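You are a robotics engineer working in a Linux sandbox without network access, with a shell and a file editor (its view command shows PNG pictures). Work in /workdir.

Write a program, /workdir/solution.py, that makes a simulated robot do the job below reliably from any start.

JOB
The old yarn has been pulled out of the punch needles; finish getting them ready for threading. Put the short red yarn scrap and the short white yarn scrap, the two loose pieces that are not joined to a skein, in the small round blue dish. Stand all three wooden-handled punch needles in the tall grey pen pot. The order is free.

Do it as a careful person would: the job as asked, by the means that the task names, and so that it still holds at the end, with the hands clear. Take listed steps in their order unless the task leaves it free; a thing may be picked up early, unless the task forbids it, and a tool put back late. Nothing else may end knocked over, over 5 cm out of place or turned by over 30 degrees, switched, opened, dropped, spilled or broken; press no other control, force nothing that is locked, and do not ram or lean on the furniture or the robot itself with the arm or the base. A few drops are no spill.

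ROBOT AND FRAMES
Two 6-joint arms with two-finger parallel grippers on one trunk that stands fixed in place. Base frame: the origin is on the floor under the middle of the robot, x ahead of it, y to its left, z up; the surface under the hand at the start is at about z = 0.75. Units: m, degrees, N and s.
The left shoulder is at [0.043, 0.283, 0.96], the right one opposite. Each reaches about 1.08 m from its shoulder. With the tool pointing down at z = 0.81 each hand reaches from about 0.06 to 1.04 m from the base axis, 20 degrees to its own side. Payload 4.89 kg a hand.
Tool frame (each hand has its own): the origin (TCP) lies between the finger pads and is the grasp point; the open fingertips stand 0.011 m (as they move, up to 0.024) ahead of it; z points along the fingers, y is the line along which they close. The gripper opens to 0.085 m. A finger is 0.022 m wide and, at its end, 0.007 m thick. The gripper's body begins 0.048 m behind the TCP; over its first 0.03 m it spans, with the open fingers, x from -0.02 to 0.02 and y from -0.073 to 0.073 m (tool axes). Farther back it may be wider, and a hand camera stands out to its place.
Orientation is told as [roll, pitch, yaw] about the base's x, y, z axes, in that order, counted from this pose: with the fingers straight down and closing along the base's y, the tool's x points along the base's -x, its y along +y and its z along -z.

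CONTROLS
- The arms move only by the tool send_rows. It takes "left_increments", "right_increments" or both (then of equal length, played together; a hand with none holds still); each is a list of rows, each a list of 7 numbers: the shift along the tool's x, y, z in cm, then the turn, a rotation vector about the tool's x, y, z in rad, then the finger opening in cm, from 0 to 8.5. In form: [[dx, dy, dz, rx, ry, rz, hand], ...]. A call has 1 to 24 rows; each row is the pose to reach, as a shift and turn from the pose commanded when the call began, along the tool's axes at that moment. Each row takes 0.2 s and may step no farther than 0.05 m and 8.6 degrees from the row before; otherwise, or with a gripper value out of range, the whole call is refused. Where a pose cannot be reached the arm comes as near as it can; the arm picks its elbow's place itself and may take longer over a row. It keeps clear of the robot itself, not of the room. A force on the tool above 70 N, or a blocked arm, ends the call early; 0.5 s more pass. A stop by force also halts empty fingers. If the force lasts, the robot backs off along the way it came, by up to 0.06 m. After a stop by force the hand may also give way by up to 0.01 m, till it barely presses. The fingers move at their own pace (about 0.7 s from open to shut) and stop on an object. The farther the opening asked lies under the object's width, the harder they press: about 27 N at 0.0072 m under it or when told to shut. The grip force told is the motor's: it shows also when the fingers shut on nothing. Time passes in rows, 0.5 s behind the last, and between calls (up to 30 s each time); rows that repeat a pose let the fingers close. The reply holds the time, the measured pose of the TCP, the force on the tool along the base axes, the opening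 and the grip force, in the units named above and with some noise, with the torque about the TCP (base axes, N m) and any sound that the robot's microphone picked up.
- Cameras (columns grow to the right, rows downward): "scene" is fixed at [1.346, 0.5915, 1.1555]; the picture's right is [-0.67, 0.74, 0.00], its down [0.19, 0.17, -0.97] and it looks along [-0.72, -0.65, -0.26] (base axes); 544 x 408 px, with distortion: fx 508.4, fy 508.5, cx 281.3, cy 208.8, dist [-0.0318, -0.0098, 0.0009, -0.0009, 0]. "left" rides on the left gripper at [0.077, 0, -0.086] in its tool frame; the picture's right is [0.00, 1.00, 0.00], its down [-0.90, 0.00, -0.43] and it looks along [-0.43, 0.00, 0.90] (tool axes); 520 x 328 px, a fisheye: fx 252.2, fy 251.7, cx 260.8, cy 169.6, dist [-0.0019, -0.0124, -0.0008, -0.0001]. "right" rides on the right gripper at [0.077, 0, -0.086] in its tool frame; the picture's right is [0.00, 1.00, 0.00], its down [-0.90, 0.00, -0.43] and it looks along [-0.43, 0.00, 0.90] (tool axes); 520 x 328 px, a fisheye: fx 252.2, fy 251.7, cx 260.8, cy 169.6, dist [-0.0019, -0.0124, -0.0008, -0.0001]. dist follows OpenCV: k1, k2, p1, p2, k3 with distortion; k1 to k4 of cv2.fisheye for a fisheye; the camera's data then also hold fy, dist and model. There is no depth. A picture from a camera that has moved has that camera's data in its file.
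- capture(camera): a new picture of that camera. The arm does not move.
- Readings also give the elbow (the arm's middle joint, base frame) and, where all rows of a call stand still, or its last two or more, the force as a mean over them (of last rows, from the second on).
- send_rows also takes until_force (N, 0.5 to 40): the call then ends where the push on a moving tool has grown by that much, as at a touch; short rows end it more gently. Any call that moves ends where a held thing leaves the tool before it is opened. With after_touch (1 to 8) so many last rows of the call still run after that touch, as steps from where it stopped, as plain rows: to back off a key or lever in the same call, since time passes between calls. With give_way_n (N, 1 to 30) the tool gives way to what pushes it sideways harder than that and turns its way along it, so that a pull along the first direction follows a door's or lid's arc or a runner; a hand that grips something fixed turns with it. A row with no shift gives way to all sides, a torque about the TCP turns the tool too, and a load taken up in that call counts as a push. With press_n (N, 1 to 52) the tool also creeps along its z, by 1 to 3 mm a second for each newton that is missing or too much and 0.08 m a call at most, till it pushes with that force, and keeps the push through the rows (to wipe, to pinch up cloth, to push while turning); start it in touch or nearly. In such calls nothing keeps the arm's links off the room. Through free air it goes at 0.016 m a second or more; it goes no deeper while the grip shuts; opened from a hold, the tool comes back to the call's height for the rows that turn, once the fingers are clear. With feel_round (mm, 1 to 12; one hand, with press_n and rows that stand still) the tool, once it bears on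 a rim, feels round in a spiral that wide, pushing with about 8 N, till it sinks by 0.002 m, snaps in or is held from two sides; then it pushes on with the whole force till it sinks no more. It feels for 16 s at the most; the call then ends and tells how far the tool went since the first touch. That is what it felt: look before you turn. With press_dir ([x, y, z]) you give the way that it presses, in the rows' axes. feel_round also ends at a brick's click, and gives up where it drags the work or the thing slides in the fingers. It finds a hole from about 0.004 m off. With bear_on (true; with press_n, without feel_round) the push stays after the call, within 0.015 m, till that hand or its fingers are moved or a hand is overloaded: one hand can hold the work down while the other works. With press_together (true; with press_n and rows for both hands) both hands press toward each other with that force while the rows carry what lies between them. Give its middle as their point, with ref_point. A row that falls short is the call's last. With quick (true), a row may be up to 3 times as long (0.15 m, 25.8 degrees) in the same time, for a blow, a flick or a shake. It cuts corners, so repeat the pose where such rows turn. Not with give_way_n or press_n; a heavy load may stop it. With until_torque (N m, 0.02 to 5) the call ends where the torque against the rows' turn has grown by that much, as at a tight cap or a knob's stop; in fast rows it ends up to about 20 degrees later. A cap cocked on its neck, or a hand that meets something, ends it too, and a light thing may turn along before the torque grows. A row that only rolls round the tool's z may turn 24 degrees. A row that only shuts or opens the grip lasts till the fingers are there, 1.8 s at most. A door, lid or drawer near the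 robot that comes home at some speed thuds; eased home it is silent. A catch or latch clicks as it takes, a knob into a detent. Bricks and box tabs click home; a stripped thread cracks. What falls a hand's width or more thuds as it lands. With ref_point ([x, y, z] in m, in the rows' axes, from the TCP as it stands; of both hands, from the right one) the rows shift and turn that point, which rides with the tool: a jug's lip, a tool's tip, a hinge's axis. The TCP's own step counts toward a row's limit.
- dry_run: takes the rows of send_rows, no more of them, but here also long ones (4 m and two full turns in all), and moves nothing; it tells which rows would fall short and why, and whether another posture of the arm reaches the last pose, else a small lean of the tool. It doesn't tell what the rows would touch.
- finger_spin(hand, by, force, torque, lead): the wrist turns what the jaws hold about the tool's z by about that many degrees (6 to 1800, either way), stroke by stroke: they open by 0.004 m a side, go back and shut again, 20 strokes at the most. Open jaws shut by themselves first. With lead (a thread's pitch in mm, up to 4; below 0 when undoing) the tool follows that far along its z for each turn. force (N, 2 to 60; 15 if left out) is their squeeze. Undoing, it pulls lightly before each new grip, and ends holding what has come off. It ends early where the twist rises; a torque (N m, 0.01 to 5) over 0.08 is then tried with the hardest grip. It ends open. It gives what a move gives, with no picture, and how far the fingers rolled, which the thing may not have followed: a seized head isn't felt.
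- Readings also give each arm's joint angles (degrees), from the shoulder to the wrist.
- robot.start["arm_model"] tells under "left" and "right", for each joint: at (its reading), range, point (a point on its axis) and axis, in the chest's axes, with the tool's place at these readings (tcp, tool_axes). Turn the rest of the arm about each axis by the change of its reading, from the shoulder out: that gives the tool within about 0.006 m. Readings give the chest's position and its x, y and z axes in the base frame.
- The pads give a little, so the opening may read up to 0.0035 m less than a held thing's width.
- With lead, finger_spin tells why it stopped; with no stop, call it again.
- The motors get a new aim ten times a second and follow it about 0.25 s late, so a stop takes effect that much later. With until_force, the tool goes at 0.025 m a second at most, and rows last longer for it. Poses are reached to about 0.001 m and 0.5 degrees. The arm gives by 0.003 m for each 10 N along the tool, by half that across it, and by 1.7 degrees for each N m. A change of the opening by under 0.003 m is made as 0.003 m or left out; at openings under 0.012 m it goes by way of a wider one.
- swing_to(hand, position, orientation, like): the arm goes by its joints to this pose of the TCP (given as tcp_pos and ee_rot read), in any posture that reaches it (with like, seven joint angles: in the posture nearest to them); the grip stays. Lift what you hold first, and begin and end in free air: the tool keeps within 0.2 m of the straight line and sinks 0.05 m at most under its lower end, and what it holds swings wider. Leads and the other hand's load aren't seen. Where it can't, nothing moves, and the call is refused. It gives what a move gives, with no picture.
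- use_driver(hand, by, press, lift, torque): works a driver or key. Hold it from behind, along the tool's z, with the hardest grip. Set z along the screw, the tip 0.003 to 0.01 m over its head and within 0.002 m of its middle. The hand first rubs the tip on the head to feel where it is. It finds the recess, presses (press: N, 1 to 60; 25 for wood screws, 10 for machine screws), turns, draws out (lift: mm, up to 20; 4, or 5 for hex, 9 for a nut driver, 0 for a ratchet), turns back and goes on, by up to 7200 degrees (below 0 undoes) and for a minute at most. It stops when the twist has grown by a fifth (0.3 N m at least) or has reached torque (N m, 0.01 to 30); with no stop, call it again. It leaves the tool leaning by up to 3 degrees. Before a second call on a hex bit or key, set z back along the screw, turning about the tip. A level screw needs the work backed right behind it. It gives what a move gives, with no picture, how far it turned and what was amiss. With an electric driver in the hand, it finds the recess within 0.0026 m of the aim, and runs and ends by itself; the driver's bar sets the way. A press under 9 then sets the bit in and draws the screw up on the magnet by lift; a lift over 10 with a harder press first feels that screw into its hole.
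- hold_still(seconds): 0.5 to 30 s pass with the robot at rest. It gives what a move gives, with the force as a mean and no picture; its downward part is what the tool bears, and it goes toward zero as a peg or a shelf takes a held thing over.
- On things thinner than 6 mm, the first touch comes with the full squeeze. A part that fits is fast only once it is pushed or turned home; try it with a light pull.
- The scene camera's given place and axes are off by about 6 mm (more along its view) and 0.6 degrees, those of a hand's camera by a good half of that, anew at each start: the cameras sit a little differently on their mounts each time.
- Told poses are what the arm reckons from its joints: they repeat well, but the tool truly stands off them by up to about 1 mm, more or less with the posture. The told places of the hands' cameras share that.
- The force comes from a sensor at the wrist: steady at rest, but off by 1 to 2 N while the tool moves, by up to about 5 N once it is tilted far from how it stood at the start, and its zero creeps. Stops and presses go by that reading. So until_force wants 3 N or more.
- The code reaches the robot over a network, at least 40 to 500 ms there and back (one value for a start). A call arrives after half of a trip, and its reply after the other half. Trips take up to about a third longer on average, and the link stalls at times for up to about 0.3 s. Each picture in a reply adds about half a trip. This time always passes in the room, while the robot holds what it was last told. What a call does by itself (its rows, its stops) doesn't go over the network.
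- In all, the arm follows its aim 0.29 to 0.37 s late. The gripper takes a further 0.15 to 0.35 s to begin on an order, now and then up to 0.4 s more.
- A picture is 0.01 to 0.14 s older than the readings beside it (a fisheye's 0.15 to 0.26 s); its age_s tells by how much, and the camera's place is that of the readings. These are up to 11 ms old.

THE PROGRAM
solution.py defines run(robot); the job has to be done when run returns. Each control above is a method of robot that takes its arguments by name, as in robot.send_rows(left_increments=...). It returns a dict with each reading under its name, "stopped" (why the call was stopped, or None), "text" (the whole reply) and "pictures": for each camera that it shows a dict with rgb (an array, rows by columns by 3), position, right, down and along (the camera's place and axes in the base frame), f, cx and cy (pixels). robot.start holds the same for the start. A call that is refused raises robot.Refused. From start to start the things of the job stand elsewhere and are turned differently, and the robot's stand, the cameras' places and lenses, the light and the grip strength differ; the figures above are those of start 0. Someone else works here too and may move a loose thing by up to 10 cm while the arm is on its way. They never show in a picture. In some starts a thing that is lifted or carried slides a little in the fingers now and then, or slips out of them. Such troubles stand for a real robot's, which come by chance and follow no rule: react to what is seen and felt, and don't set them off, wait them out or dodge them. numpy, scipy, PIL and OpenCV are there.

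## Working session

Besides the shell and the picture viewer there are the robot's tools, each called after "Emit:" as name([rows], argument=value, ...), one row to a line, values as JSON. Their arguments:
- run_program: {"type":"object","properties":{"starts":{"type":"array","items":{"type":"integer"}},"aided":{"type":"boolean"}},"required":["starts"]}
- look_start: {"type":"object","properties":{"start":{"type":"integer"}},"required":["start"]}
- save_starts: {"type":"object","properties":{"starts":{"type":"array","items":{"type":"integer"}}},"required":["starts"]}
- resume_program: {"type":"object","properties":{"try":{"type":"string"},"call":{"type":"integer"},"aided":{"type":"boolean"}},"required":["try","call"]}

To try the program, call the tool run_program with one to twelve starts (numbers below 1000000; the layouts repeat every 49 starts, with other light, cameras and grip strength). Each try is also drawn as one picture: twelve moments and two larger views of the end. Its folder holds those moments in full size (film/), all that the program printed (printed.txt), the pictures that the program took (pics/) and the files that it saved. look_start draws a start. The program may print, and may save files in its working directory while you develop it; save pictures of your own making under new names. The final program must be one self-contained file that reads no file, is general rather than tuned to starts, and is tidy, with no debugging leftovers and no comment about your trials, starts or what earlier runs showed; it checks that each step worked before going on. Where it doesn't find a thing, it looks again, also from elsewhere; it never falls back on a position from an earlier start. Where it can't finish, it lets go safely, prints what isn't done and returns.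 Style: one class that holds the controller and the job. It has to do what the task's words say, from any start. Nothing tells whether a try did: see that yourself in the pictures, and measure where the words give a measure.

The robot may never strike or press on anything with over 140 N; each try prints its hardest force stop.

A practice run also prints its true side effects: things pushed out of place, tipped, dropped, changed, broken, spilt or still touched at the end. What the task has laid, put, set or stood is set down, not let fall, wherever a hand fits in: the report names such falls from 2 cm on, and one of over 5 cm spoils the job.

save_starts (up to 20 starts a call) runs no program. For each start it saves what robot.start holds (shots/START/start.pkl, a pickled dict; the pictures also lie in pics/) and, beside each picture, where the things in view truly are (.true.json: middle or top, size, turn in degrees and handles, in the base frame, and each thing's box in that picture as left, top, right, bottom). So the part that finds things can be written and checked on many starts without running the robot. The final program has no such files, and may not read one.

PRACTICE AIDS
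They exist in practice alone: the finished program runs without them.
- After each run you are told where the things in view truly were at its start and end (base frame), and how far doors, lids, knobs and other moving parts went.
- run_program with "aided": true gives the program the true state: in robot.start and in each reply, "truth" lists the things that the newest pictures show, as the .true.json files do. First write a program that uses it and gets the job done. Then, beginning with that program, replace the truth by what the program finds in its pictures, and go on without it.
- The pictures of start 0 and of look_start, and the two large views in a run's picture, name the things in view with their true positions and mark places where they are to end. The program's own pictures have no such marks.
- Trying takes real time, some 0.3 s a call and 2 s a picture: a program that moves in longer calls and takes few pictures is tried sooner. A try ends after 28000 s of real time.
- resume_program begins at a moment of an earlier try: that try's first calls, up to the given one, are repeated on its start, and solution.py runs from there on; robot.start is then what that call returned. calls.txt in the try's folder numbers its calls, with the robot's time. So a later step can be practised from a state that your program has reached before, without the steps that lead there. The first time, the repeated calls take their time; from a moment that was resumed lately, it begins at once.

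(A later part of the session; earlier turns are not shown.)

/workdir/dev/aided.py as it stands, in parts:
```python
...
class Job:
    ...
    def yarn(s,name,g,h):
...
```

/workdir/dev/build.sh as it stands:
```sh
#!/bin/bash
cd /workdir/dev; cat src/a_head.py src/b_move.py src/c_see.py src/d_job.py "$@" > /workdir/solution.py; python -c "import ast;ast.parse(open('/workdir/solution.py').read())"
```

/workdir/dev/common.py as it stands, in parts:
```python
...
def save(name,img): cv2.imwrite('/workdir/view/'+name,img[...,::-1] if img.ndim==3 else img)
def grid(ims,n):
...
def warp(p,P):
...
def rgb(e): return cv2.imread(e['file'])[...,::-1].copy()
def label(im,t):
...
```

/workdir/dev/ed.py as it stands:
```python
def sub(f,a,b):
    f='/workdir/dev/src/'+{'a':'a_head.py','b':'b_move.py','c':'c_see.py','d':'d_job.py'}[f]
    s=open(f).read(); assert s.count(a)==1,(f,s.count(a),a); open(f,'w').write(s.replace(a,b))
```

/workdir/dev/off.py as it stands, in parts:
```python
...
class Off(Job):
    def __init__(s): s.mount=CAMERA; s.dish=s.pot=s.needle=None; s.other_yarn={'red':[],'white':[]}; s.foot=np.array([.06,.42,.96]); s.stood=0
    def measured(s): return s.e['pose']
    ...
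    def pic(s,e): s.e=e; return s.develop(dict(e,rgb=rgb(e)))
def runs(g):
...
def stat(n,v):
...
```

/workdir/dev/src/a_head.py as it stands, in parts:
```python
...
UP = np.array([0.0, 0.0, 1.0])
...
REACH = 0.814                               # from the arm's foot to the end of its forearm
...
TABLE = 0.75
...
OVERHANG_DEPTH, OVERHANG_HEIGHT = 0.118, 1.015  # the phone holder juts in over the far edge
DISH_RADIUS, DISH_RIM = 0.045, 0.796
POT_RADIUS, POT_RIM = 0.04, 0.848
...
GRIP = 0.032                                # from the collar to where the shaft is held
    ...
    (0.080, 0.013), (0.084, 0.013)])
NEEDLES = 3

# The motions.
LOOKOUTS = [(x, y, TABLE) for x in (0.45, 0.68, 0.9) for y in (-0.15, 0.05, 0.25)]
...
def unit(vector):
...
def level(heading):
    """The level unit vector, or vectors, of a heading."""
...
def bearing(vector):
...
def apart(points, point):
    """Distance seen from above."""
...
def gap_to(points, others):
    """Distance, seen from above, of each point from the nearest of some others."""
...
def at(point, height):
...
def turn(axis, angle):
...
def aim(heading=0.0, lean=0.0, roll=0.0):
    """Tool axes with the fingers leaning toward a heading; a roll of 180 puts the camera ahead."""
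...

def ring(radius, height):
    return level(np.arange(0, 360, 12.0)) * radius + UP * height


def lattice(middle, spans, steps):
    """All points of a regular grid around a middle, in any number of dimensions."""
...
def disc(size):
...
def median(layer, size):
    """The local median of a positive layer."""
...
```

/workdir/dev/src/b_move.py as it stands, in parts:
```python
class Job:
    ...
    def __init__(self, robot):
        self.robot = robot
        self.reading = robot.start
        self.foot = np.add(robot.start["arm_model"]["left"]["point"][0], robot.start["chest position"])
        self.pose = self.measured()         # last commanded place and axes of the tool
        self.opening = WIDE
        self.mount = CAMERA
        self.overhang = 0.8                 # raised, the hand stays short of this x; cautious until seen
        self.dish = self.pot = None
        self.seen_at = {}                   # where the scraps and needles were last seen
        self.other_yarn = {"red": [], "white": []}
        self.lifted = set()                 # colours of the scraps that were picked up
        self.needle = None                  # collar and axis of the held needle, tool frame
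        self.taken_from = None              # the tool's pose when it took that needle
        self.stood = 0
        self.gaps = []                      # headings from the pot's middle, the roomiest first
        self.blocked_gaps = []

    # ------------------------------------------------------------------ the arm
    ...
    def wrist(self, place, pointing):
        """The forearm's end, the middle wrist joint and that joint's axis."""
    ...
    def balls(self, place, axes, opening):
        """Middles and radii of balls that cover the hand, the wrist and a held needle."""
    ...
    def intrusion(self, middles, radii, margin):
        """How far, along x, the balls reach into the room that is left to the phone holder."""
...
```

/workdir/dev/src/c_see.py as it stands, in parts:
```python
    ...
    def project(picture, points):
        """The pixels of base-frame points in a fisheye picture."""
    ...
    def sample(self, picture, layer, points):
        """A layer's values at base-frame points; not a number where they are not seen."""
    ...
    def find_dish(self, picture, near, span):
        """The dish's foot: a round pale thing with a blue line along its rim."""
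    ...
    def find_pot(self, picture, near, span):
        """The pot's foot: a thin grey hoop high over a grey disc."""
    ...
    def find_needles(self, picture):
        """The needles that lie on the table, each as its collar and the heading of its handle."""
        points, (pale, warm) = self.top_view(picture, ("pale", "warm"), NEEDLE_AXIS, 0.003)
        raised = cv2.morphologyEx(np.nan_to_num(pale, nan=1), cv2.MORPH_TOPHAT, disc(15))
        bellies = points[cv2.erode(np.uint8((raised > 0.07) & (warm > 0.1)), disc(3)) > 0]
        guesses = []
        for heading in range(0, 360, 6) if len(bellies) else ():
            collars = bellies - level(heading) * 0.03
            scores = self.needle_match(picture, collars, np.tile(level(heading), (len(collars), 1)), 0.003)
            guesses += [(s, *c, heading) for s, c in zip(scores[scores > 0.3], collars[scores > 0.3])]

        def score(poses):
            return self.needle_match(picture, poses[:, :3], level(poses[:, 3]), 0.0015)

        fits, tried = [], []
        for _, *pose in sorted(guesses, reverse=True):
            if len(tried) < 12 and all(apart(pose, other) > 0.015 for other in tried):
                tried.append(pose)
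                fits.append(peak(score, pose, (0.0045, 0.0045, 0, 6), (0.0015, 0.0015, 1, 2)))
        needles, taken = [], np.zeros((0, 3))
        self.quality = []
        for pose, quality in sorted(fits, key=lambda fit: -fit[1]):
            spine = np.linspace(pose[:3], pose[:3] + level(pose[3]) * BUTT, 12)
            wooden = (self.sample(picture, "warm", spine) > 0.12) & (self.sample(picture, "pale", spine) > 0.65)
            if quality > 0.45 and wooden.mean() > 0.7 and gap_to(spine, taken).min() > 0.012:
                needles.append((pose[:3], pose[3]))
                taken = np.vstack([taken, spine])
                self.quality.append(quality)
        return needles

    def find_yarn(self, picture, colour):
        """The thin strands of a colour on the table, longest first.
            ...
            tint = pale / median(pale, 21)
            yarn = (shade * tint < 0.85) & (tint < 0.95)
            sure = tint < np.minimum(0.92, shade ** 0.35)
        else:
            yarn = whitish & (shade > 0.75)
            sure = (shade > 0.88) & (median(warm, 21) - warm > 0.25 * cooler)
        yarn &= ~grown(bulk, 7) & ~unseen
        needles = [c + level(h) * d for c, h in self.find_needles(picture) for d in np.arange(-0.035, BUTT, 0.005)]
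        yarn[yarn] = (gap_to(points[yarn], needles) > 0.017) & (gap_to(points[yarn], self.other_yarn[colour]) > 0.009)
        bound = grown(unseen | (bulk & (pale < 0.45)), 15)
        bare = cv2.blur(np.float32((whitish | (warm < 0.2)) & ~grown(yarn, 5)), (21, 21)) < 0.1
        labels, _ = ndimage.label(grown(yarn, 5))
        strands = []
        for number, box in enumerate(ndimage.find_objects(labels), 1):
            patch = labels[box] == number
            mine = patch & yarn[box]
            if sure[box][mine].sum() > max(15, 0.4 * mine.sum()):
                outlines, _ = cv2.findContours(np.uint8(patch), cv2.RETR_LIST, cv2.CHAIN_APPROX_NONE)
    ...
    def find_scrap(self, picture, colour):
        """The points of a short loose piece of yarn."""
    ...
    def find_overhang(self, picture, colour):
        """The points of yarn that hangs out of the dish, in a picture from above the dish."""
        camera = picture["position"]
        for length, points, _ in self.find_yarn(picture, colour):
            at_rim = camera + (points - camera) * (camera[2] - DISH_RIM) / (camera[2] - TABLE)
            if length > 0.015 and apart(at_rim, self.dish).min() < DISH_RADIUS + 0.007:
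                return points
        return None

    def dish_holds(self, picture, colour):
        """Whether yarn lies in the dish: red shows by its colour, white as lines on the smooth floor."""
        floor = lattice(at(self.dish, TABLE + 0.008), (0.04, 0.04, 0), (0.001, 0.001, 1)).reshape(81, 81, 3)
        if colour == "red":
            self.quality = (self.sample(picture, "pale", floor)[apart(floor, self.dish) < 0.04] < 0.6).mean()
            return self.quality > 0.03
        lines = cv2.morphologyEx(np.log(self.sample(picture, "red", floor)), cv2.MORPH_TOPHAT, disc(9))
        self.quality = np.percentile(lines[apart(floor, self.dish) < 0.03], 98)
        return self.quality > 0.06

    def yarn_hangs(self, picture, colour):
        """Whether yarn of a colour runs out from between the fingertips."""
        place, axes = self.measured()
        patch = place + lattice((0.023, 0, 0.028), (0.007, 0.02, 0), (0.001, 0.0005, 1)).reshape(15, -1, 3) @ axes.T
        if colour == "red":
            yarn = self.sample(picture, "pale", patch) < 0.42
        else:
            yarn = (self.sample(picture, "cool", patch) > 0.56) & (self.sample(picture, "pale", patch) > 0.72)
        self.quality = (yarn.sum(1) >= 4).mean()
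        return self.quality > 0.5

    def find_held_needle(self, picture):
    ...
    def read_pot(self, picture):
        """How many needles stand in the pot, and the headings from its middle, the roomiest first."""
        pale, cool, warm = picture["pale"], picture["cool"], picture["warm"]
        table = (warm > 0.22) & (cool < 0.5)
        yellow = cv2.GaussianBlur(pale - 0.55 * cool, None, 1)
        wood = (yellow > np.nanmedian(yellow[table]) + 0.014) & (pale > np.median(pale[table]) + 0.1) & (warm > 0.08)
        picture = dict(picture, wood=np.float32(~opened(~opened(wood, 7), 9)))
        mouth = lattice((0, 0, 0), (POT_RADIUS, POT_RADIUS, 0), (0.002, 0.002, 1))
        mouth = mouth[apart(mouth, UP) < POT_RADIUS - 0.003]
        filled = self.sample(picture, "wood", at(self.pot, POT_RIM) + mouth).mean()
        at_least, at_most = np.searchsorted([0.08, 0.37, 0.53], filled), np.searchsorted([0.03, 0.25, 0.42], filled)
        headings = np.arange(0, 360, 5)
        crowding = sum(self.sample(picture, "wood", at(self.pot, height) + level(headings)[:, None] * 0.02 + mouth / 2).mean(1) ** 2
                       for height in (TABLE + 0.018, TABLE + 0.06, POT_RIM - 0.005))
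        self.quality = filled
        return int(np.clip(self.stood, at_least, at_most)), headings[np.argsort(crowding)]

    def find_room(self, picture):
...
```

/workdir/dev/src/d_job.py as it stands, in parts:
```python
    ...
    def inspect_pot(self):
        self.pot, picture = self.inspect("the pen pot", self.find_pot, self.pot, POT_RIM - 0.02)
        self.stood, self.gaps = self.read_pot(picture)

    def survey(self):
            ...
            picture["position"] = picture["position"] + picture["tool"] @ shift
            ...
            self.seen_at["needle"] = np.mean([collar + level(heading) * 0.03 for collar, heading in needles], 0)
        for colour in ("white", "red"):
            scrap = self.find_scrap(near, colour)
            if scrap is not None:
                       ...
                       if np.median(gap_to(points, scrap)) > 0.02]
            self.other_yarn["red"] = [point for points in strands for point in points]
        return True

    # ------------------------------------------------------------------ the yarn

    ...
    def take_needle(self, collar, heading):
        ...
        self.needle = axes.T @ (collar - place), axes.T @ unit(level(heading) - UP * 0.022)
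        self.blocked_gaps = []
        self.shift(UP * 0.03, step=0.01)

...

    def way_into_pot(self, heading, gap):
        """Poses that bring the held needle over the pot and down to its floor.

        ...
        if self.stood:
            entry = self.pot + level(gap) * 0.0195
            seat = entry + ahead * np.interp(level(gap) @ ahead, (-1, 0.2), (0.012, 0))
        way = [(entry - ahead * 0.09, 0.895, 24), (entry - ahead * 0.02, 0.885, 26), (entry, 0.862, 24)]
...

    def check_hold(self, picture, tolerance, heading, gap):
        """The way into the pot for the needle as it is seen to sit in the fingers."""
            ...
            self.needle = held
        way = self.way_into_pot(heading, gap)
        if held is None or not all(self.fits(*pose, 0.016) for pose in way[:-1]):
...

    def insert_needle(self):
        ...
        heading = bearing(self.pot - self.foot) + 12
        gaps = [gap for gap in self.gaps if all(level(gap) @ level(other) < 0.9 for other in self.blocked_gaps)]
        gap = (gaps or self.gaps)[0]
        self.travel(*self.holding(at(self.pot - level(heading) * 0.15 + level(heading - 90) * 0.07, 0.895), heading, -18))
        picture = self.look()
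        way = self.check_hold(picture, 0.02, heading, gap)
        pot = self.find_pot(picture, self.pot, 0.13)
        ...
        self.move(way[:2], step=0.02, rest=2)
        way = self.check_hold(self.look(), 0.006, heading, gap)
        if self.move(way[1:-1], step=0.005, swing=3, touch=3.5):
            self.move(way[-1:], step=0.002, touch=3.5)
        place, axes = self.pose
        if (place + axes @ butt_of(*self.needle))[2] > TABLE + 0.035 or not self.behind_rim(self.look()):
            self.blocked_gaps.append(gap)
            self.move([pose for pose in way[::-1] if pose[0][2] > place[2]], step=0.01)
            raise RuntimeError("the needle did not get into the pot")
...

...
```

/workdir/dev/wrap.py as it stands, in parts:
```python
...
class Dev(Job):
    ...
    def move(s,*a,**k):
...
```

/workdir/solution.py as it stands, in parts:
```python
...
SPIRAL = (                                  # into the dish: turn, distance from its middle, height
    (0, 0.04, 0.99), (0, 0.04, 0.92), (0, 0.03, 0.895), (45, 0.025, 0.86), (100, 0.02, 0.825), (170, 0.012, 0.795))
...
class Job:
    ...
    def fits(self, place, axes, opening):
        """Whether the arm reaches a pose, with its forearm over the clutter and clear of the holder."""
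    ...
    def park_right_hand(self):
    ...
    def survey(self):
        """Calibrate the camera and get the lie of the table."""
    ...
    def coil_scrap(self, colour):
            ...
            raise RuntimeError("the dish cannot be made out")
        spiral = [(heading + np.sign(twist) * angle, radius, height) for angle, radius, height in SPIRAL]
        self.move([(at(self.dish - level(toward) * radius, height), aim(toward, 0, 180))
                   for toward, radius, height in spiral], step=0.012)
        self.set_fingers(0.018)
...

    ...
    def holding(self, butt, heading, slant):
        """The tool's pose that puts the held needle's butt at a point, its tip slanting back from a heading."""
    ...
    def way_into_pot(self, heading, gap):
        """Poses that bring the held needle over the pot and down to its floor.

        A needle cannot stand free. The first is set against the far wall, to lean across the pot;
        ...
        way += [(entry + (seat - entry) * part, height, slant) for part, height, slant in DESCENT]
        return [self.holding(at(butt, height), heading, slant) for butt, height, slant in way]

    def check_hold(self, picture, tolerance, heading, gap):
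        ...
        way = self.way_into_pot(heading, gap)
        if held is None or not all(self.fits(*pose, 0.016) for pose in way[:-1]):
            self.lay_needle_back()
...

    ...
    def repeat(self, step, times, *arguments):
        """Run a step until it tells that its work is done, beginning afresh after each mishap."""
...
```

View /workdir/view/a.png

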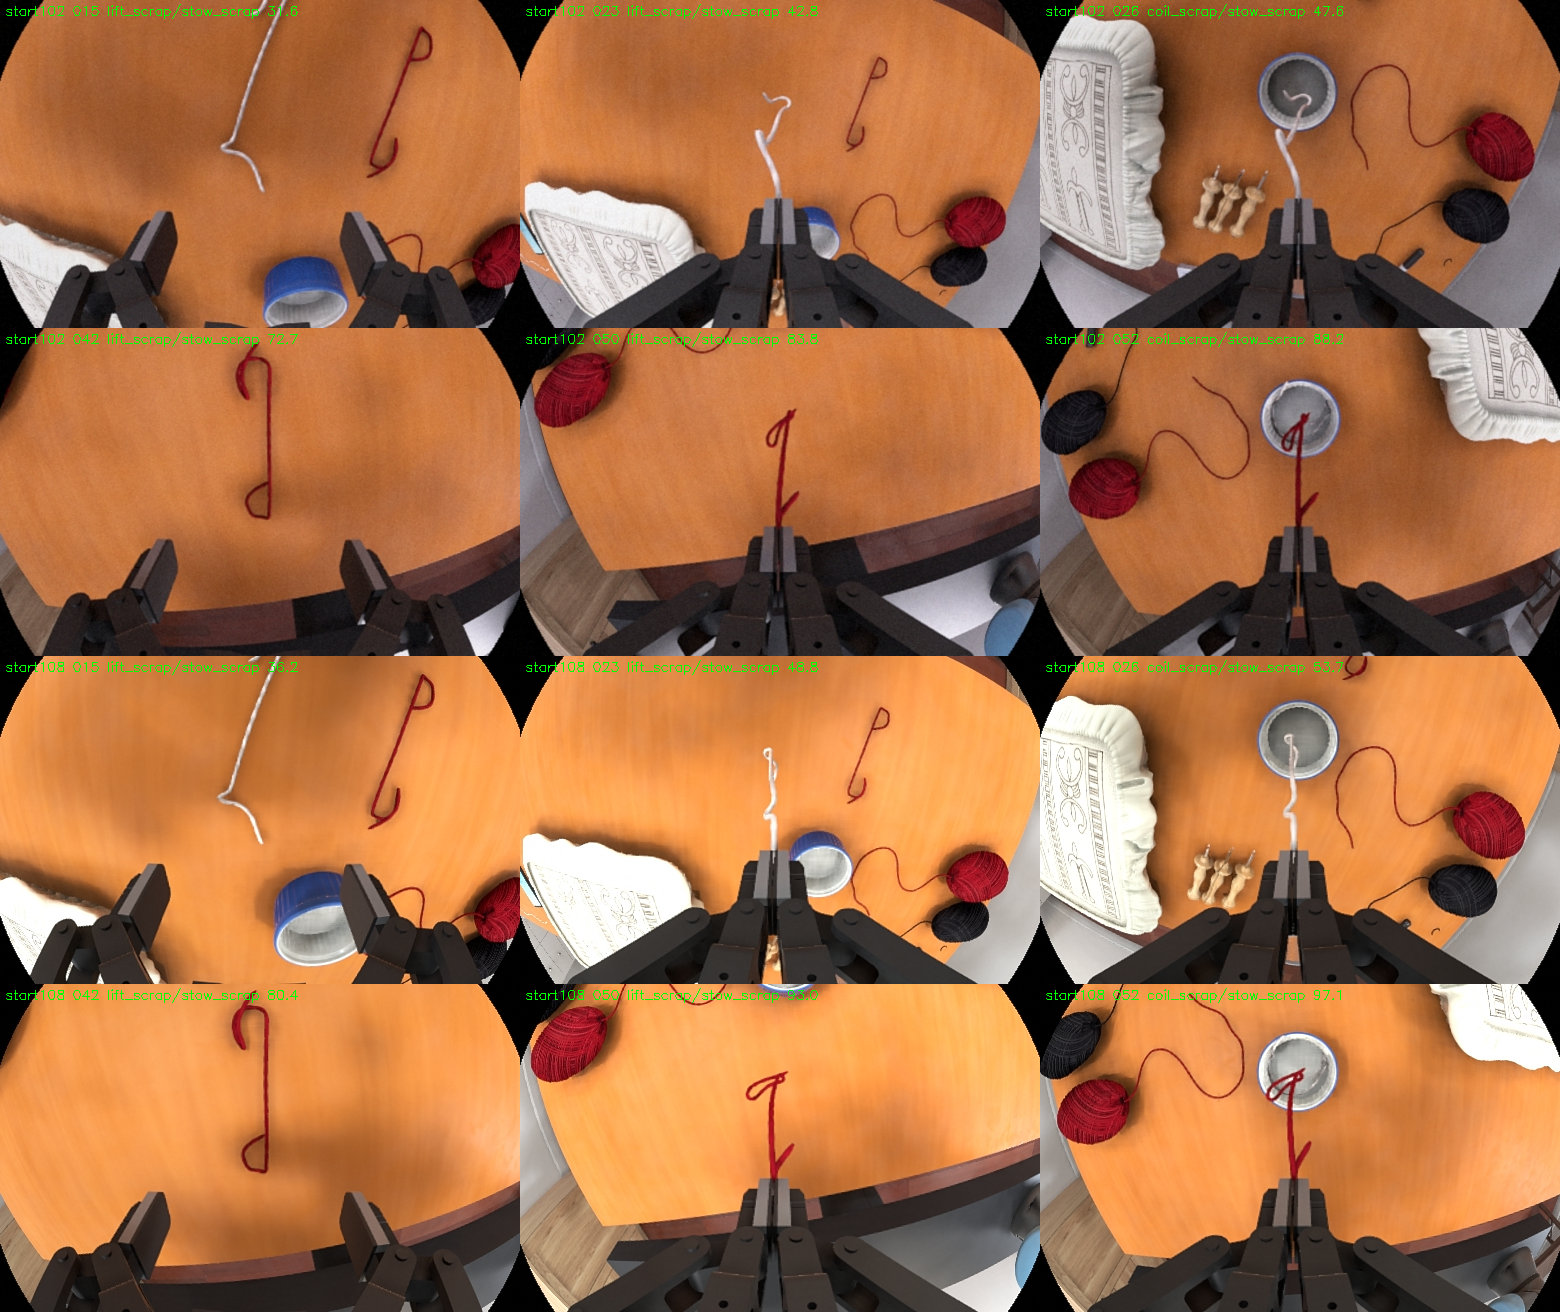

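```bash
cd /workdir/dev; python - <<'E'
from off import *
np.set_printoptions(precision=3)
for r,j,es in runs('00[789]*'):
    T=es[-1]['truth']; d=np.array(T['dish for yarn ends'][0]['centre'])
    print(r,[(T[c+' yarn scrap'][0]['centre'][2],T[c+' yarn scrap'][0]['top_z']) for c in('white','red')],end='; ')
print(T['white yarn scrap'],es[0]['truth']['white yarn scrap'])
ims=[]
for r,j,es in runs('010_start10[28]'):
    for e in es[:3]:
        p=j.pic(e); im=rgb(e)
        for L,P,f in j.find_yarn(p,'red'):
            print(r,e['file'][-12:],round(L,3),P.mean(0),f)
            for u,v in j.project(p,P).astype(int): im[v,u]=(0,255,0) if f else (0,255,255)
        ims.append(im)
save('a.png',grid(ims,3))
E
```

```text
007_start0 [(0.761, 0.774), (0.763, 0.771)]; 007_start12 [(0.76, 0.772), (0.763, 0.771)]; 007_start19 [(0.76, 0.769), (0.763, 0.772)]; 007_start24 [(0.764, 0.772), (0.766, 0.782)]; 007_start3 [(0.761, 0.774), (0.763, 0.771)]; 007_start5 [(0.766, 0.789), (0.764, 0.77)]; 007_start7 [(0.761, 0.775), (0.763, 0.77)]; 007_start8 [(0.762, 0.775), (0.768, 0.778)]; 008_start50 [(0.76, 0.769), (0.763, 0.77)]; 008_start53 [(0.76, 0.768), (0.763, 0.768)]; 008_start56 [(0.762, 0.778), (0.762, 0.768)]; 008_start60 [(0.761, 0.773), (0.762, 0.768)]; 008_start62 [(0.761, 0.773), (0.764, 0.776)]; 008_start63 [(0.761, 0.767), (0.767, 0.779)]; 008_start65 [(0.761, 0.776), (0.763, 0.769)]; 008_start70 [(0.767, 0.793), (0.764, 0.773)]; 008_start71 [(0.76, 0.771), (0.762, 0.768)]; 008_start75 [(0.76, 0.77), (0.764, 0.775)]; 008_start76 [(0.761, 0.771), (0.762, 0.768)]; 008_start78 [(0.76, 0.77), (0.763, 0.768)]; 009_start100 [(0.765, 0.781), (0.766, 0.793)]; 009_start98 [(0.768, 0.799), (0.762, 0.768)]; [{'name': 'white yarn scrap', 'centre': [0.711, 0.068, 0.768], 'corners': [[0.682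, 0.083, 0.76], [0.698, 0.032, 0.772], [0.746, 0.05, 0.799], [0.718, 0.102, 0.762]], 'top_z': 0.799}] [{'name': 'white yarn scrap', 'centre': [0.492, -0.001, 0.753], 'corners': [[0.417, 0.004, 0.755], [0.551, -0.022, 0.758], [0.588, 0.012, 0.754], [0.421, 0.016, 0.758]], 'top_z': 0.76}]
010_start102 005_left.png 0.441 [0.647 0.161 0.753] False
010_start102 005_left.png 0.242 [0.448 0.067 0.753] True
010_start102 005_left.png 0.045 [ 0.385 -0.043  0.753] False
010_start102 007_left.png 0.324 [0.644 0.131 0.753] False
010_start102 007_left.png 0.033 [ 0.733 -0.159  0.753] False
010_start102 011_left.png 0.361 [0.634 0.169 0.753] False
010_start102 011_left.png 0.239 [0.449 0.066 0.753] True
010_start102 011_left.png 0.025 [ 0.378 -0.042  0.753] False
010_start108 005_left.png 0.444 [0.597 0.212 0.753] False
010_start108 005_left.png 0.24 [0.399 0.116 0.753] True
010_start108 005_left.png 0.032 [0.33  0.007 0.753] False
010_start108 005_left.png 0.023 [ 0.648 -0.126  0.753] False
010_start108 008_left.png 0.145 [0.626 0.155 0.753] False
010_start108 011_left.png 0.298 [0.582 0.237 0.753] False
010_start108 011_left.png 0.242 [0.4   0.116 0.753] True
010_start108 011_left.png 0.028 [0.607 0.143 0.753] False
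010_start108 011_left.png 0.022 [0.326 0.008 0.753] False
```

View /workdir/view/a.png

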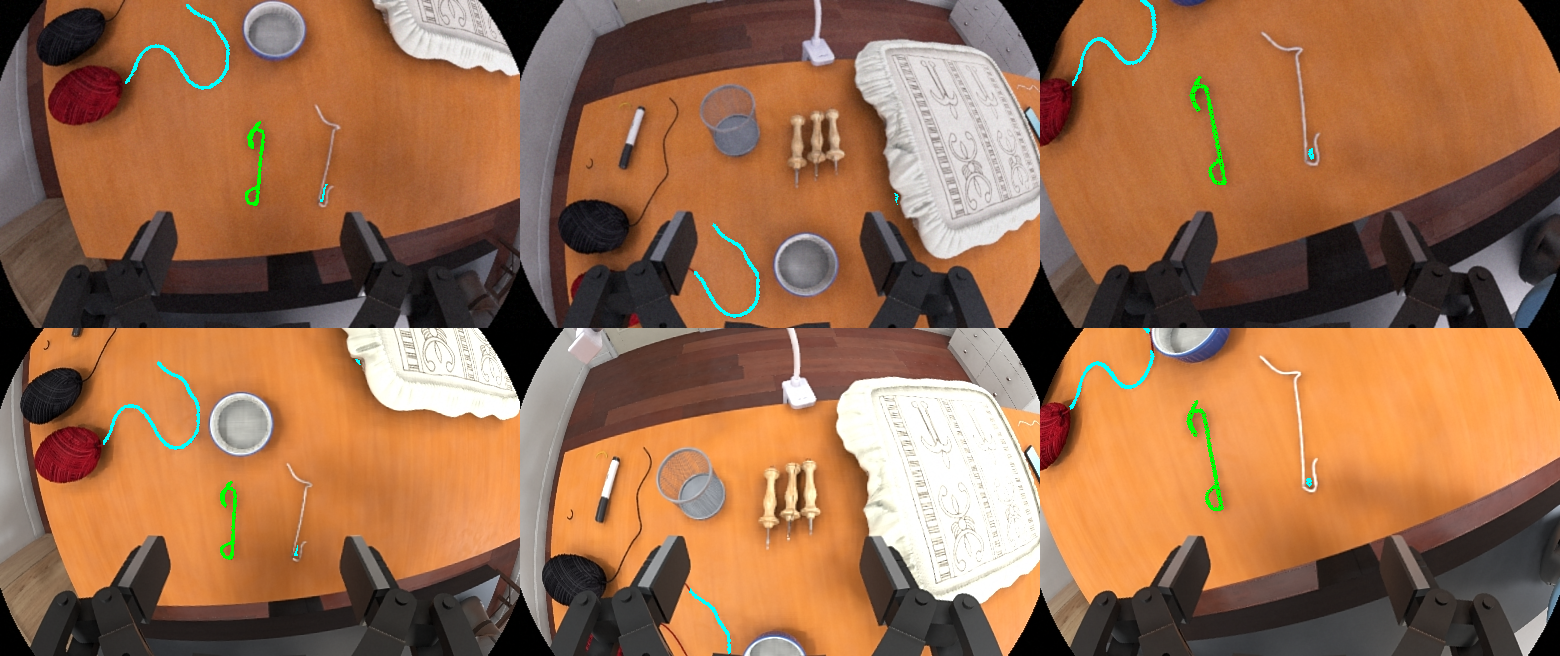

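```bash
cd /workdir/dev; cat > t14.py <<'E'
from off import *
ims=[]
for r,j,es in runs(sys.argv[1]):
    o=[]
    for e in es:
        if 'inspect_pot' in e['tag'] and e['stood'] in(1,2):
            p=j.pic(e); j.pot=j.find_pot(p,e['pot'],0.03); j.stood=e['stood']
            if j.pot is None: continue
            n,g=j.read_pot(p); H=bearing(j.pot-j.foot)+12
            o.append((n,int((g[0]-H+180)%360-180)))
            q=np.linspace(.06,-.06,190); P=at(j.pot,0.84)+q[None,:,None]*level(H+90)+q[:,None,None]*level(H)
            im=warp(p,P); c=level(g[0]-H)*.0195/.12*190
            cv2.circle(im,(int(95-c[1]),int(95-c[0])),20,(0,255,0),1)
            ims.append(label(im,r[9:]+' '+e['file'][-12:-9]))
    print(r,o)
save('a.png',grid(ims,8))
E
python t14.py '010*'
```

```text
010_start101 [(1, -79), (2, 115), (2, -64)]
010_start102 [(1, 94), (2, -80)]
010_start103 [(1, 82), (2, -82)]
010_start104 [(1, -85), (2, 74)]
010_start105 [(1, -75), (2, 114)]
010_start106 [(1, -77), (2, 117), (2, -57)]
010_start107 [(1, -91), (2, 68)]
010_start108 [(1, -83), (2, 81)]
010_start109 [(1, -78), (2, 62)]
010_start110 [(1, -70), (2, 79)]
010_start111 [(1, -80), (2, 59)]
010_start99 [(1, -79), (2, 120), (2, -59), (2, -104)]
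```

View /workdir/view/a.png

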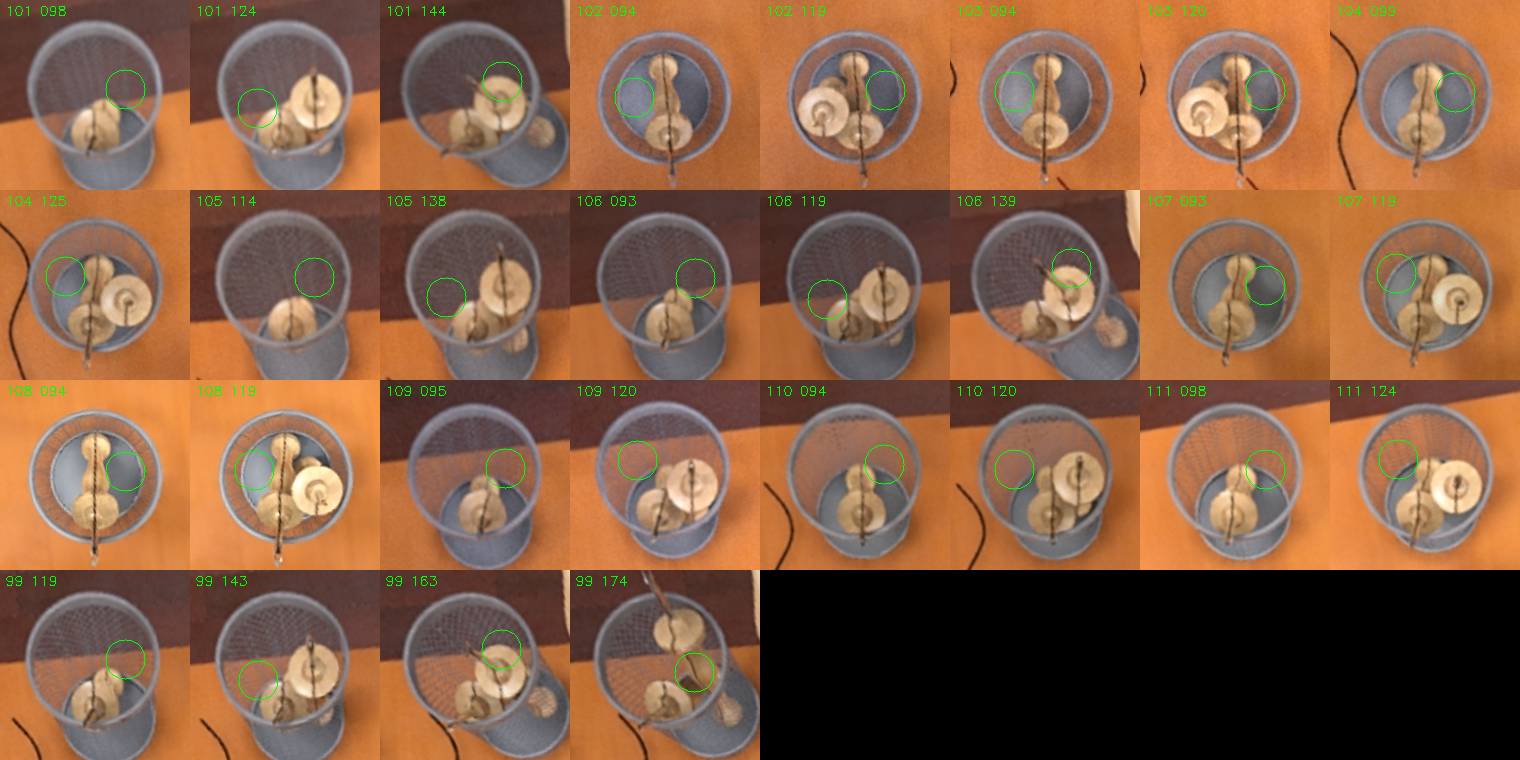

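```bash
cd /workdir/dev; cat > t15.py <<'E'
from off import *
ims=[];S={}
for r,j,es in runs('0[01][7890]_*'):
    ds=[e for e in es if 'dishcheck' in e['tag'] or 'inspect_dish' in e['tag']]
    for k,e in enumerate(ds[:-1]):
        full=not(e['tag']=='dishcheck' and k==0)
        p=j.pic(e); d=j.find_dish(p,e['dish'] if 'dish' in e else e['truth']['dish for yarn ends'][0]['centre'],0.02)
        floor=lattice(at(d,TABLE+0.008),(0.05,0.05,0),(0.001,0.001,1)).reshape(101,101,3)
        L=np.log(j.sample(p,'red',floor)); rr=apart(floor,d)
        t9=cv2.morphologyEx(L,cv2.MORPH_TOPHAT,disc(9)); t7=cv2.morphologyEx(L,cv2.MORPH_TOPHAT,disc(7))
        S.setdefault(full,[]).append([100*np.percentile(t[rr<R],q) for t in(t9,t7) for R in(.03,.033,.036,.039) for q in(98,)])
        if r[:3] in('008','010'): ims.append(cv2.resize(np.uint8(np.clip(t9*1500,0,255))*(rr<0.05),None,fx=1.6,fy=1.6))
for k,v in S.items(): stat(k,v)
save('a.png',grid(ims,10))
E
python t15.py
```

```text
False 20 mean [2.75 2.65 2.62 2.79 1.96 1.88 1.88 2.07] sd [0.37 0.38 0.38 0.42 0.32 0.32 0.31 0.33] min [2.05 1.92 1.87 1.9  1.47 1.41 1.4  1.49] max [3.36 3.26 3.22 3.4  2.6  2.58 2.54 2.64]
True 34 mean [18.19 23.8  26.77 25.92 16.5  21.5  24.15 23.31] sd [10.76 11.74 11.32 10.74  9.92 10.72 10.21  9.54] min [ 4.94  7.71 10.57 10.3   4.24  6.29  8.82  9.06] max [60.76 63.95 61.81 59.81 53.5  55.04 53.83 51.64]/workdir/dev/t15.py:12: RuntimeWarning: invalid value encountered in cast
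  if r[:3] in('008','010'): ims.append(cv2.resize(np.uint8(np.clip(t9*1500,0,255))*(rr<0.05),None,fx=1.6,fy=1.6))
```

View /workdir/view/a.png

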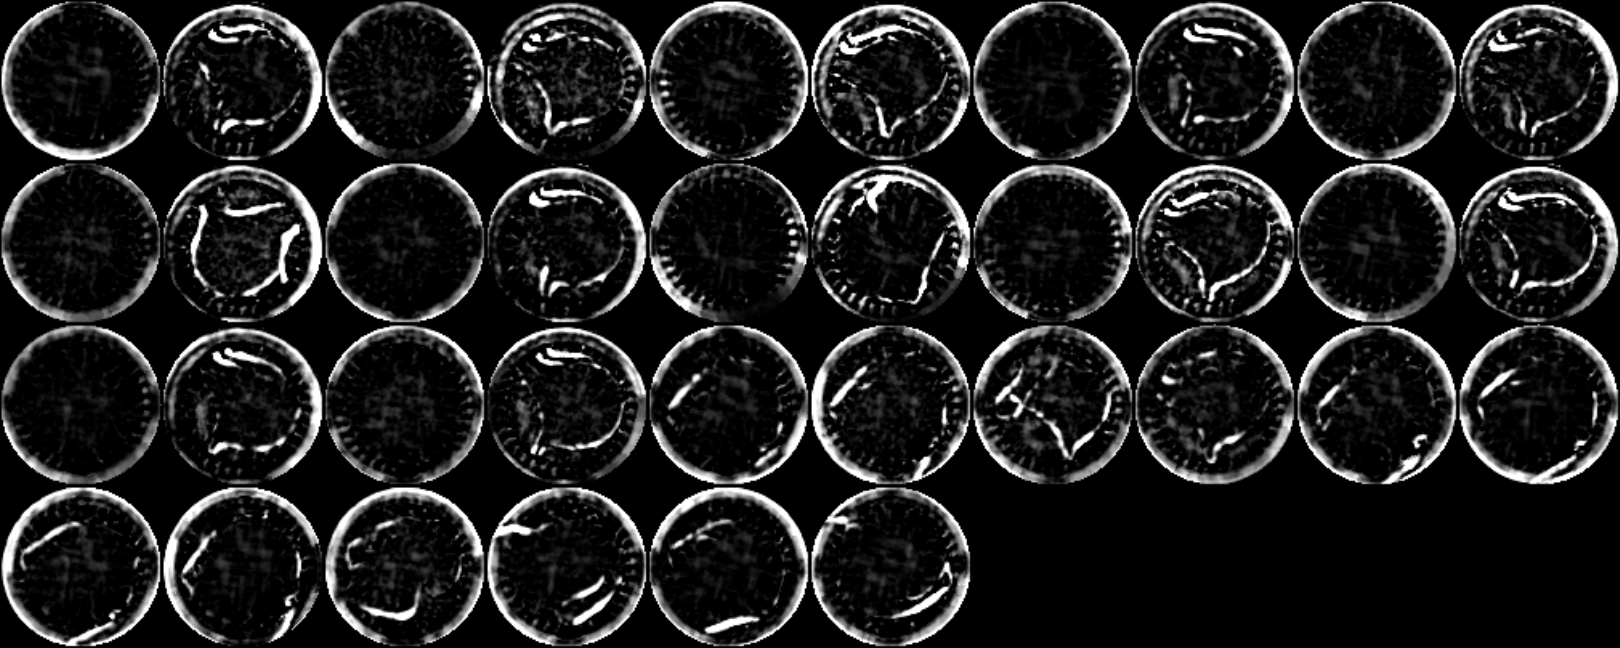

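```bash
cd /workdir/dev; python - <<'E'
from ed import *
sub('c','''        floor = lattice(at(self.dish, TABLE + 0.008), (0.04, 0.04, 0), (0.001, 0.001, 1)).reshape(81, 81, 3)
        if colour == "red":
            self.quality = (self.sample(picture, "pale", floor)[apart(floor, self.dish) < 0.04] < 0.6).mean()
            return self.quality > 0.03
        lines = cv2.morphologyEx(np.log(self.sample(picture, "red", floor)), cv2.MORPH_TOPHAT, disc(9))
        self.quality = np.percentile(lines[apart(floor, self.dish) < 0.03], 98)
        return self.quality > 0.06
''','''        floor = lattice(at(self.dish, TABLE + 0.008), (0.05, 0.05, 0), (0.001, 0.001, 1)).reshape(101, 101, 3)
        inside = apart(floor, self.dish) < DISH_RADIUS - 0.008
        if colour == "red":
            return (self.sample(picture, "pale", floor)[inside] < 0.6).mean() > 0.02
        lines = cv2.morphologyEx(np.log(self.sample(picture, "red", floor)), cv2.MORPH_TOPHAT, disc(9))
        return np.percentile(lines[inside], 98) > 0.055
''')
sub('c','''        self.quality = (yarn.sum(1) >= 4).mean()
        return self.quality > 0.5
''','''        return (yarn.sum(1) >= 4).mean() > 0.5
''')
sub('c','''        """How many needles stand in the pot, and the headings from its middle, the roomiest first."""''',
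'''        """How many needles stand in the pot, and the heading from its middle to the roomiest gap."""''')
sub('c','''        crowding = sum(self.sample(picture, "wood", at(self.pot, height) + level(headings)[:, None] * 0.02 + mouth / 2).mean(1) ** 2
                       for height in (TABLE + 0.018, TABLE + 0.06, POT_RIM - 0.005))
        self.quality = filled
        return int(np.clip(self.stood, at_least, at_most)), headings[np.argsort(crowding)]
''','''        gaps = level(headings) * 0.02
        collars = self.sample(picture, "wood", at(self.pot, POT_RIM - 0.008) + gaps[:, None] + mouth / 2).mean(1)
        butts = sum(np.maximum(1 - apart(gaps, level(used) * 0.02) / 0.028, 0) for used in self.used_gaps)
        self.quality = filled
        return int(np.clip(self.stood, at_least, at_most)), headings[np.argmin(collars + 0.8 * butts)]
''')
sub('b','xxxx','') if 0 else None
sub('a','''        self.gaps = []                      # headings from the pot's middle, the roomiest first
        self.blocked_gaps = []
''','''''') if 0 else None
sub('b','''        self.gaps = []                      # headings from the pot's middle, the roomiest first
        self.blocked_gaps = []
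''','''        self.gap = None                     # heading from the pot's middle to the next needle's place
        self.used_gaps = []                 # where a butt was set down, or met something
''')
sub('d','self.stood, self.gaps = self.read_pot','self.stood, self.gap = self.read_pot')
sub('d','''        self.blocked_gaps = []
''','')
sub('d','def way_into_pot(self, heading, gap):','def way_into_pot(self, heading):')
sub('d','''            entry = self.pot + level(gap) * 0.0195
            seat = entry + ahead * np.interp(level(gap) @ ahead, (-1, 0.2), (0.012, 0))''','''            entry = self.pot + level(self.gap) * 0.0195
            seat = entry + ahead * np.interp(level(self.gap) @ ahead, (-1, 0.2), (0.012, 0))''')
sub('d','def check_hold(self, picture, tolerance, heading, gap):','def check_hold(self, picture, tolerance, heading):')
sub('d','way = self.way_into_pot(heading, gap)','way = self.way_into_pot(heading)')
sub('d','''        gaps = [gap for gap in self.gaps if all(level(gap) @ level(other) < 0.9 for other in self.blocked_gaps)]
        gap = (gaps or self.gaps)[0]
''','')
sub('d','0.02, heading, gap)','0.02, heading)')
sub('d','0.006, heading, gap)','0.006, heading)')
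sub('d','''            self.blocked_gaps.append(gap)
''','')
sub('d','''        place, axes = self.pose
        if (place + axes @ butt_of''','''        self.used_gaps.append(self.gap if self.stood else heading)
        place, axes = self.pose
        if (place + axes @ butt_of''')
s=open('src/d_job.py').read()
a=s.index('        for colour in ("white", "red"):\n            scrap = self.find_scrap(near'); b=s.index('        return True\n\n    # ------------------------------------------------------------------ the yarn')
s=s[:a]+'''        scraps = {colour: self.find_scrap(near, colour) for colour in COLOURS}
        scraps = {colour: scrap for colour, scrap in scraps.items() if scrap is not None}
        self.seen_at.update({colour: scrap.mean(0) for colour, scrap in scraps.items()})
        if "red" in scraps:
            strands = [points for picture in (near, far) for _, points, _ in self.find_yarn(picture, "red")
                       if np.median(gap_to(points, np.vstack([*scraps.values()]))) > 0.02]
            self.skein_yarn = [point for points in strands for point in points]
'''+s[b:]
s=s.replace('self.other_yarn["red"]','self.skein_yarn').replace('for colour in ("white", "red")','for colour in COLOURS')
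open('src/d_job.py','w').write(s)
sub('a','NEEDLES = 3\n','NEEDLES = 3\nCOLOURS = ("white", "red")\n')
sub('b','''        self.other_yarn = {"red": [], "white": []}
''','''        self.skein_yarn = []                # points of the red yarn that is joined to its skein
''')
sub('c','''        yarn[yarn] = (gap_to(points[yarn], needles) > 0.017) & (gap_to(points[yarn], self.other_yarn[colour]) > 0.009)
''','''        yarn[yarn] = gap_to(points[yarn], needles) > 0.017
        if colour == "red":
            yarn[yarn] = gap_to(points[yarn], self.skein_yarn) > 0.009
        if self.pot is not None:
            yarn[yarn] = apart(raised(picture, points[yarn], POT_RIM), self.pot) > POT_RADIUS + 0.008
''')
sub('c','self.other_yarn["red"]','self.skein_yarn')
sub('c','''        camera = picture["position"]
        for length, points, _ in self.find_yarn(picture, colour):
            at_rim = camera + (points - camera) * (camera[2] - DISH_RIM) / (camera[2] - TABLE)
            if length > 0.015 and apart(at_rim, self.dish).min() < DISH_RADIUS + 0.007:''','''        for length, points, _ in self.find_yarn(picture, colour):
            if length > 0.015 and apart(raised(picture, points, DISH_RIM), self.dish).min() < DISH_RADIUS + 0.007:''')
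sub('c','''        raised = cv2.morphologyEx(np.nan_to_num(pale, nan=1), cv2.MORPH_TOPHAT, disc(15))
        bellies = points[cv2.erode(np.uint8((raised > 0.07)''','''        paler = cv2.morphologyEx(np.nan_to_num(pale, nan=1), cv2.MORPH_TOPHAT, disc(15))
        bellies = points[cv2.erode(np.uint8((paler > 0.07)''')
sub('a','''def ring(radius''','''def raised(picture, points, height):
    """Where the lines of sight to points on the table cross a height."""
    camera = picture["position"]
    return camera + (points - camera) * (camera[2] - height) / (camera[2] - TABLE)


def ring(radius''')
E
cat > t14.py <<'E'
from off import *
for r,j,es in runs(sys.argv[1]):
    o=[]
    for e in es:
        if 'inspect_pot' in e['tag'] and e['stood'] in(1,2):
            p=j.pic(e); j.pot=j.find_pot(p,e['pot'],0.03); j.stood=e['stood']
            if j.pot is None: continue
            H=bearing(j.pot-j.foot)+12
            j.used_gaps=[H]
            n,g=j.read_pot(p); o.append((n,int((g-H+180)%360-180)))
    print(r,o)
R=aim(0,35,180); ax=unit([1,0,-.022]); 
j.stood=1
for ox,oy in((.799,.014),(.799,-.086),(.899,.014),(.899,-.086)):
  for ry in(.05,.2):
    j.pot=np.array([ox+.17,oy+ry,.75]); j.overhang=ox+.2076-OVERHANG_DEPTH-.1; H=bearing(j.pot-j.foot)+12
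    for sl in(0,-5,-10):
      a=turn([0,1,0],sl)@R.T@ax; j.needle=(a*GRIP+UP*.0155,a); o=[]
      for j.stood,j.gap in((0,0),(1,H-78),(1,H+78)):
        W=j.way_into_pot(H); o.append([[1000*(j.intrusion(*j.balls(*w,.016),0)-.1) for w in W],[1000*(np.linalg.norm(j.wrist(w[0],w[1][:,2])[0]-j.foot)-REACH) for w in W]])
      print(j.pot[:2],sl,*np.max(o,0).round())
E
python t14.py '010*'
```

```text
010_start101 [(1, 90), (2, 90), (2, 90)]
010_start102 [(1, 94), (2, -90)]
010_start103 [(1, 87), (2, -87)]
010_start104 [(1, 89), (2, 89)]
010_start105 [(1, 89), (2, 89)]
010_start106 [(1, 92), (2, 87), (2, 87)]
010_start107 [(1, 88), (2, 88)]
010_start108 [(1, 91), (2, 91)]
010_start109 [(1, 91), (2, 87)]
010_start110 [(1, 89), (2, 89)]
010_start111 [(1, 89), (2, 89)]
010_start99 [(1, 90), (2, 90), (2, 90), (2, 90)]
[0.97 0.06] 0 [ -45.  -29.  -30.  -24.   -3.  -70.  -71. -100.] [-240. -174. -152. -149. -137. -122. -113. -112.]
[0.97 0.06] -5 [-44.  -8. -25. -18.   8.   6. -38. -65.] [-242. -178. -156. -153. -137. -121. -110. -110.]
[0.97 0.06] -10 [-44.  -3.  -9. -12.  17.  21. -17. -42.] [-242. -179. -157. -153. -134. -116. -105. -105.]
[0.97 0.21] 0 [ -51.  -39.  -35.  -29.   -4.  -72.  -74. -100.] [-284. -219. -197. -194. -182. -167. -158. -156.]
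[0.97 0.21] -5 [-51. -15. -29. -23.   7.   5. -40. -68.] [-287. -223. -201. -197. -182. -166. -155. -154.]
[0.97 0.21] -10 [-50. -10. -19. -16.  16.  20. -19. -44.] [-286. -224. -202. -198. -179. -161. -149. -149.]
[ 0.97 -0.04] 0 [-39. -21. -26. -20.  -1. -67. -68. -99.] [-198. -133. -111. -108.  -96.  -81.  -72.  -71.]
[ 0.97 -0.04] -5 [-39.  -3. -20. -14.  10.   7. -36. -62.] [-201. -137. -115. -112.  -96.  -80.  -69.  -68.]
[ 0.97 -0.04] -10 [-38.   2.  -1.  -8.  19.  22. -15. -39.] [-201. -138. -116. -112.  -93.  -75.  -63.  -63.]
[0.97 0.11] 0 [ -47.  -32.  -32.  -26.   -4.  -71.  -73. -100.] [-257. -191. -170. -167. -154. -140. -130. -129.]
[0.97 0.11] -5 [-47. -11. -26. -20.   8.   5. -39. -66.] [-259. -195. -173. -170. -154. -138. -128. -127.]
[0.97 0.11] -10 [-46.  -6. -12. -13.  16.  20. -18. -43.] [-259. -197. -174. -170. -151. -134. -122. -122.]
[1.07 0.06] 0 [ -46.  -31.  -32.  -26.   -3.  -71.  -72. -100.] [-145.  -79.  -58.  -55.  -42.  -28.  -18.  -17.]
[1.07 0.06] -5 [-46. -10. -26. -20.   8.   5. -39. -66.] [-148.  -83.  -61.  -58.  -42.  -26.  -16.  -15.]
[1.07 0.06] -10 [-45.  -5. -11. -13.  16.  20. -18. -43.] [-147.  -85.  -62.  -58.  -39.  -22.  -10.  -10.]
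[1.07 0.21] 0 [ -51.  -40.  -35.  -29.   -4.  -72.  -74. -100.] [-186. -120.  -98.  -95.  -83.  -68.  -59.  -58.]
[1.07 0.21] -5 [-51. -16. -29. -23.   7.   5. -40. -68.] [-188. -124. -102.  -99.  -83.  -67.  -56.  -55.]
[1.07 0.21] -10 [-50. -10. -19. -16.  16.  20. -19. -44.] [-188. -125. -103.  -99.  -80.  -62.  -50.  -50.]
[ 1.07 -0.04] 0 [ -42.  -24.  -28.  -22.   -2.  -69.  -70. -100.] [-107.  -42.  -20.  -17.   -4.   10.   19.   20.]
[ 1.07 -0.04] -5 [-41.  -6. -22. -16.   9.   7. -37. -64.] [-110.  -46.  -24.  -20.   -4.   12.   22.   23.]
[ 1.07 -0.04] -10 [-41.  -0.  -5. -10.  18.  22. -16. -40.] [-110.  -47.  -25.  -21.   -1.   16.   28.   28.]
[1.07 0.11] 0 [ -49.  -35.  -33.  -27.   -4.  -72.  -73. -100.] [-161.  -95.  -73.  -71.  -58.  -43.  -34.  -33.]
[1.07 0.11] -5 [-48. -12. -27. -21.   7.   5. -40. -67.] [-163.  -99.  -77.  -74.  -58.  -42.  -31.  -31.]
[1.07 0.11] -10 [-47.  -7. -14. -14.  16.  20. -19. -43.] [-163. -100.  -78.  -74.  -55.  -37.  -26.  -26.]
```

```bash
cd /workdir/dev; python - <<'E'
from ed import *
sub('d','''        return [self.holding(at(butt, height), heading, slant) for butt, height, slant in way]
''','''        choices = [[self.holding(at(butt, height), heading, slant + more) for more in range(9 if self.stood else 16)]
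                   for butt, height, slant in way]
        way = [next((pose for pose in poses if self.fits(*pose, 0.016)), None) for poses in choices]
        return None if None in way else way
''')
sub('d','''        """Poses that bring the held needle over the pot and down to its floor.
''','''        """Poses that bring the held needle over the pot and down to its floor, if the arm can take them.
''')
sub('d','''        if held is None or not all(self.fits(*pose, 0.016) for pose in way[:-1]):''','''        if held is None or way is None:''')
E
sed -i "s/s.other_yarn={'red':\[\],'white':\[\]}/s.skein_yarn=[]; s.used_gaps=[]/" off.py
cat > x1.py <<'E'
def _run(s):
    s.park_right_hand(); s.survey()
    for c in COLOURS:
        ok=s.repeat(s.stow_scrap,4,c); y=s.T[c+' yarn scrap'][0]; d=s.T['dish for yarn ends'][0]['centre']
        print(c,ok,y['centre'][2],y['top_z'],apart(y['corners'],d).max().round(3))
Dev.run=_run
E
./build.sh wrap.py x1.py
python - <<'E'
s=open('/workdir/solution.py').read()
a='''        spiral = [(heading + np.sign(twist) * angle, radius, height) for angle, radius, height in SPIRAL]
        self.move([(at(self.dish - level(toward) * radius, height), aim(toward, 0, 180))
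                   for toward, radius, height in spiral], step=0.012)'''
assert a in s
s=s.replace(a,'''        sg=np.sign(twist)
        self.move([(at(self.dish - level(heading+sg*angle) * radius, height), aim(heading+sg*(angle+lead), 0, 180))
                   for (angle, radius, height),lead in zip(SPIRAL,(0,0,0,20,50,70))], step=0.012)''')
open('/workdir/solution.py','w').write(s)
E
```

```text
(no output)
```

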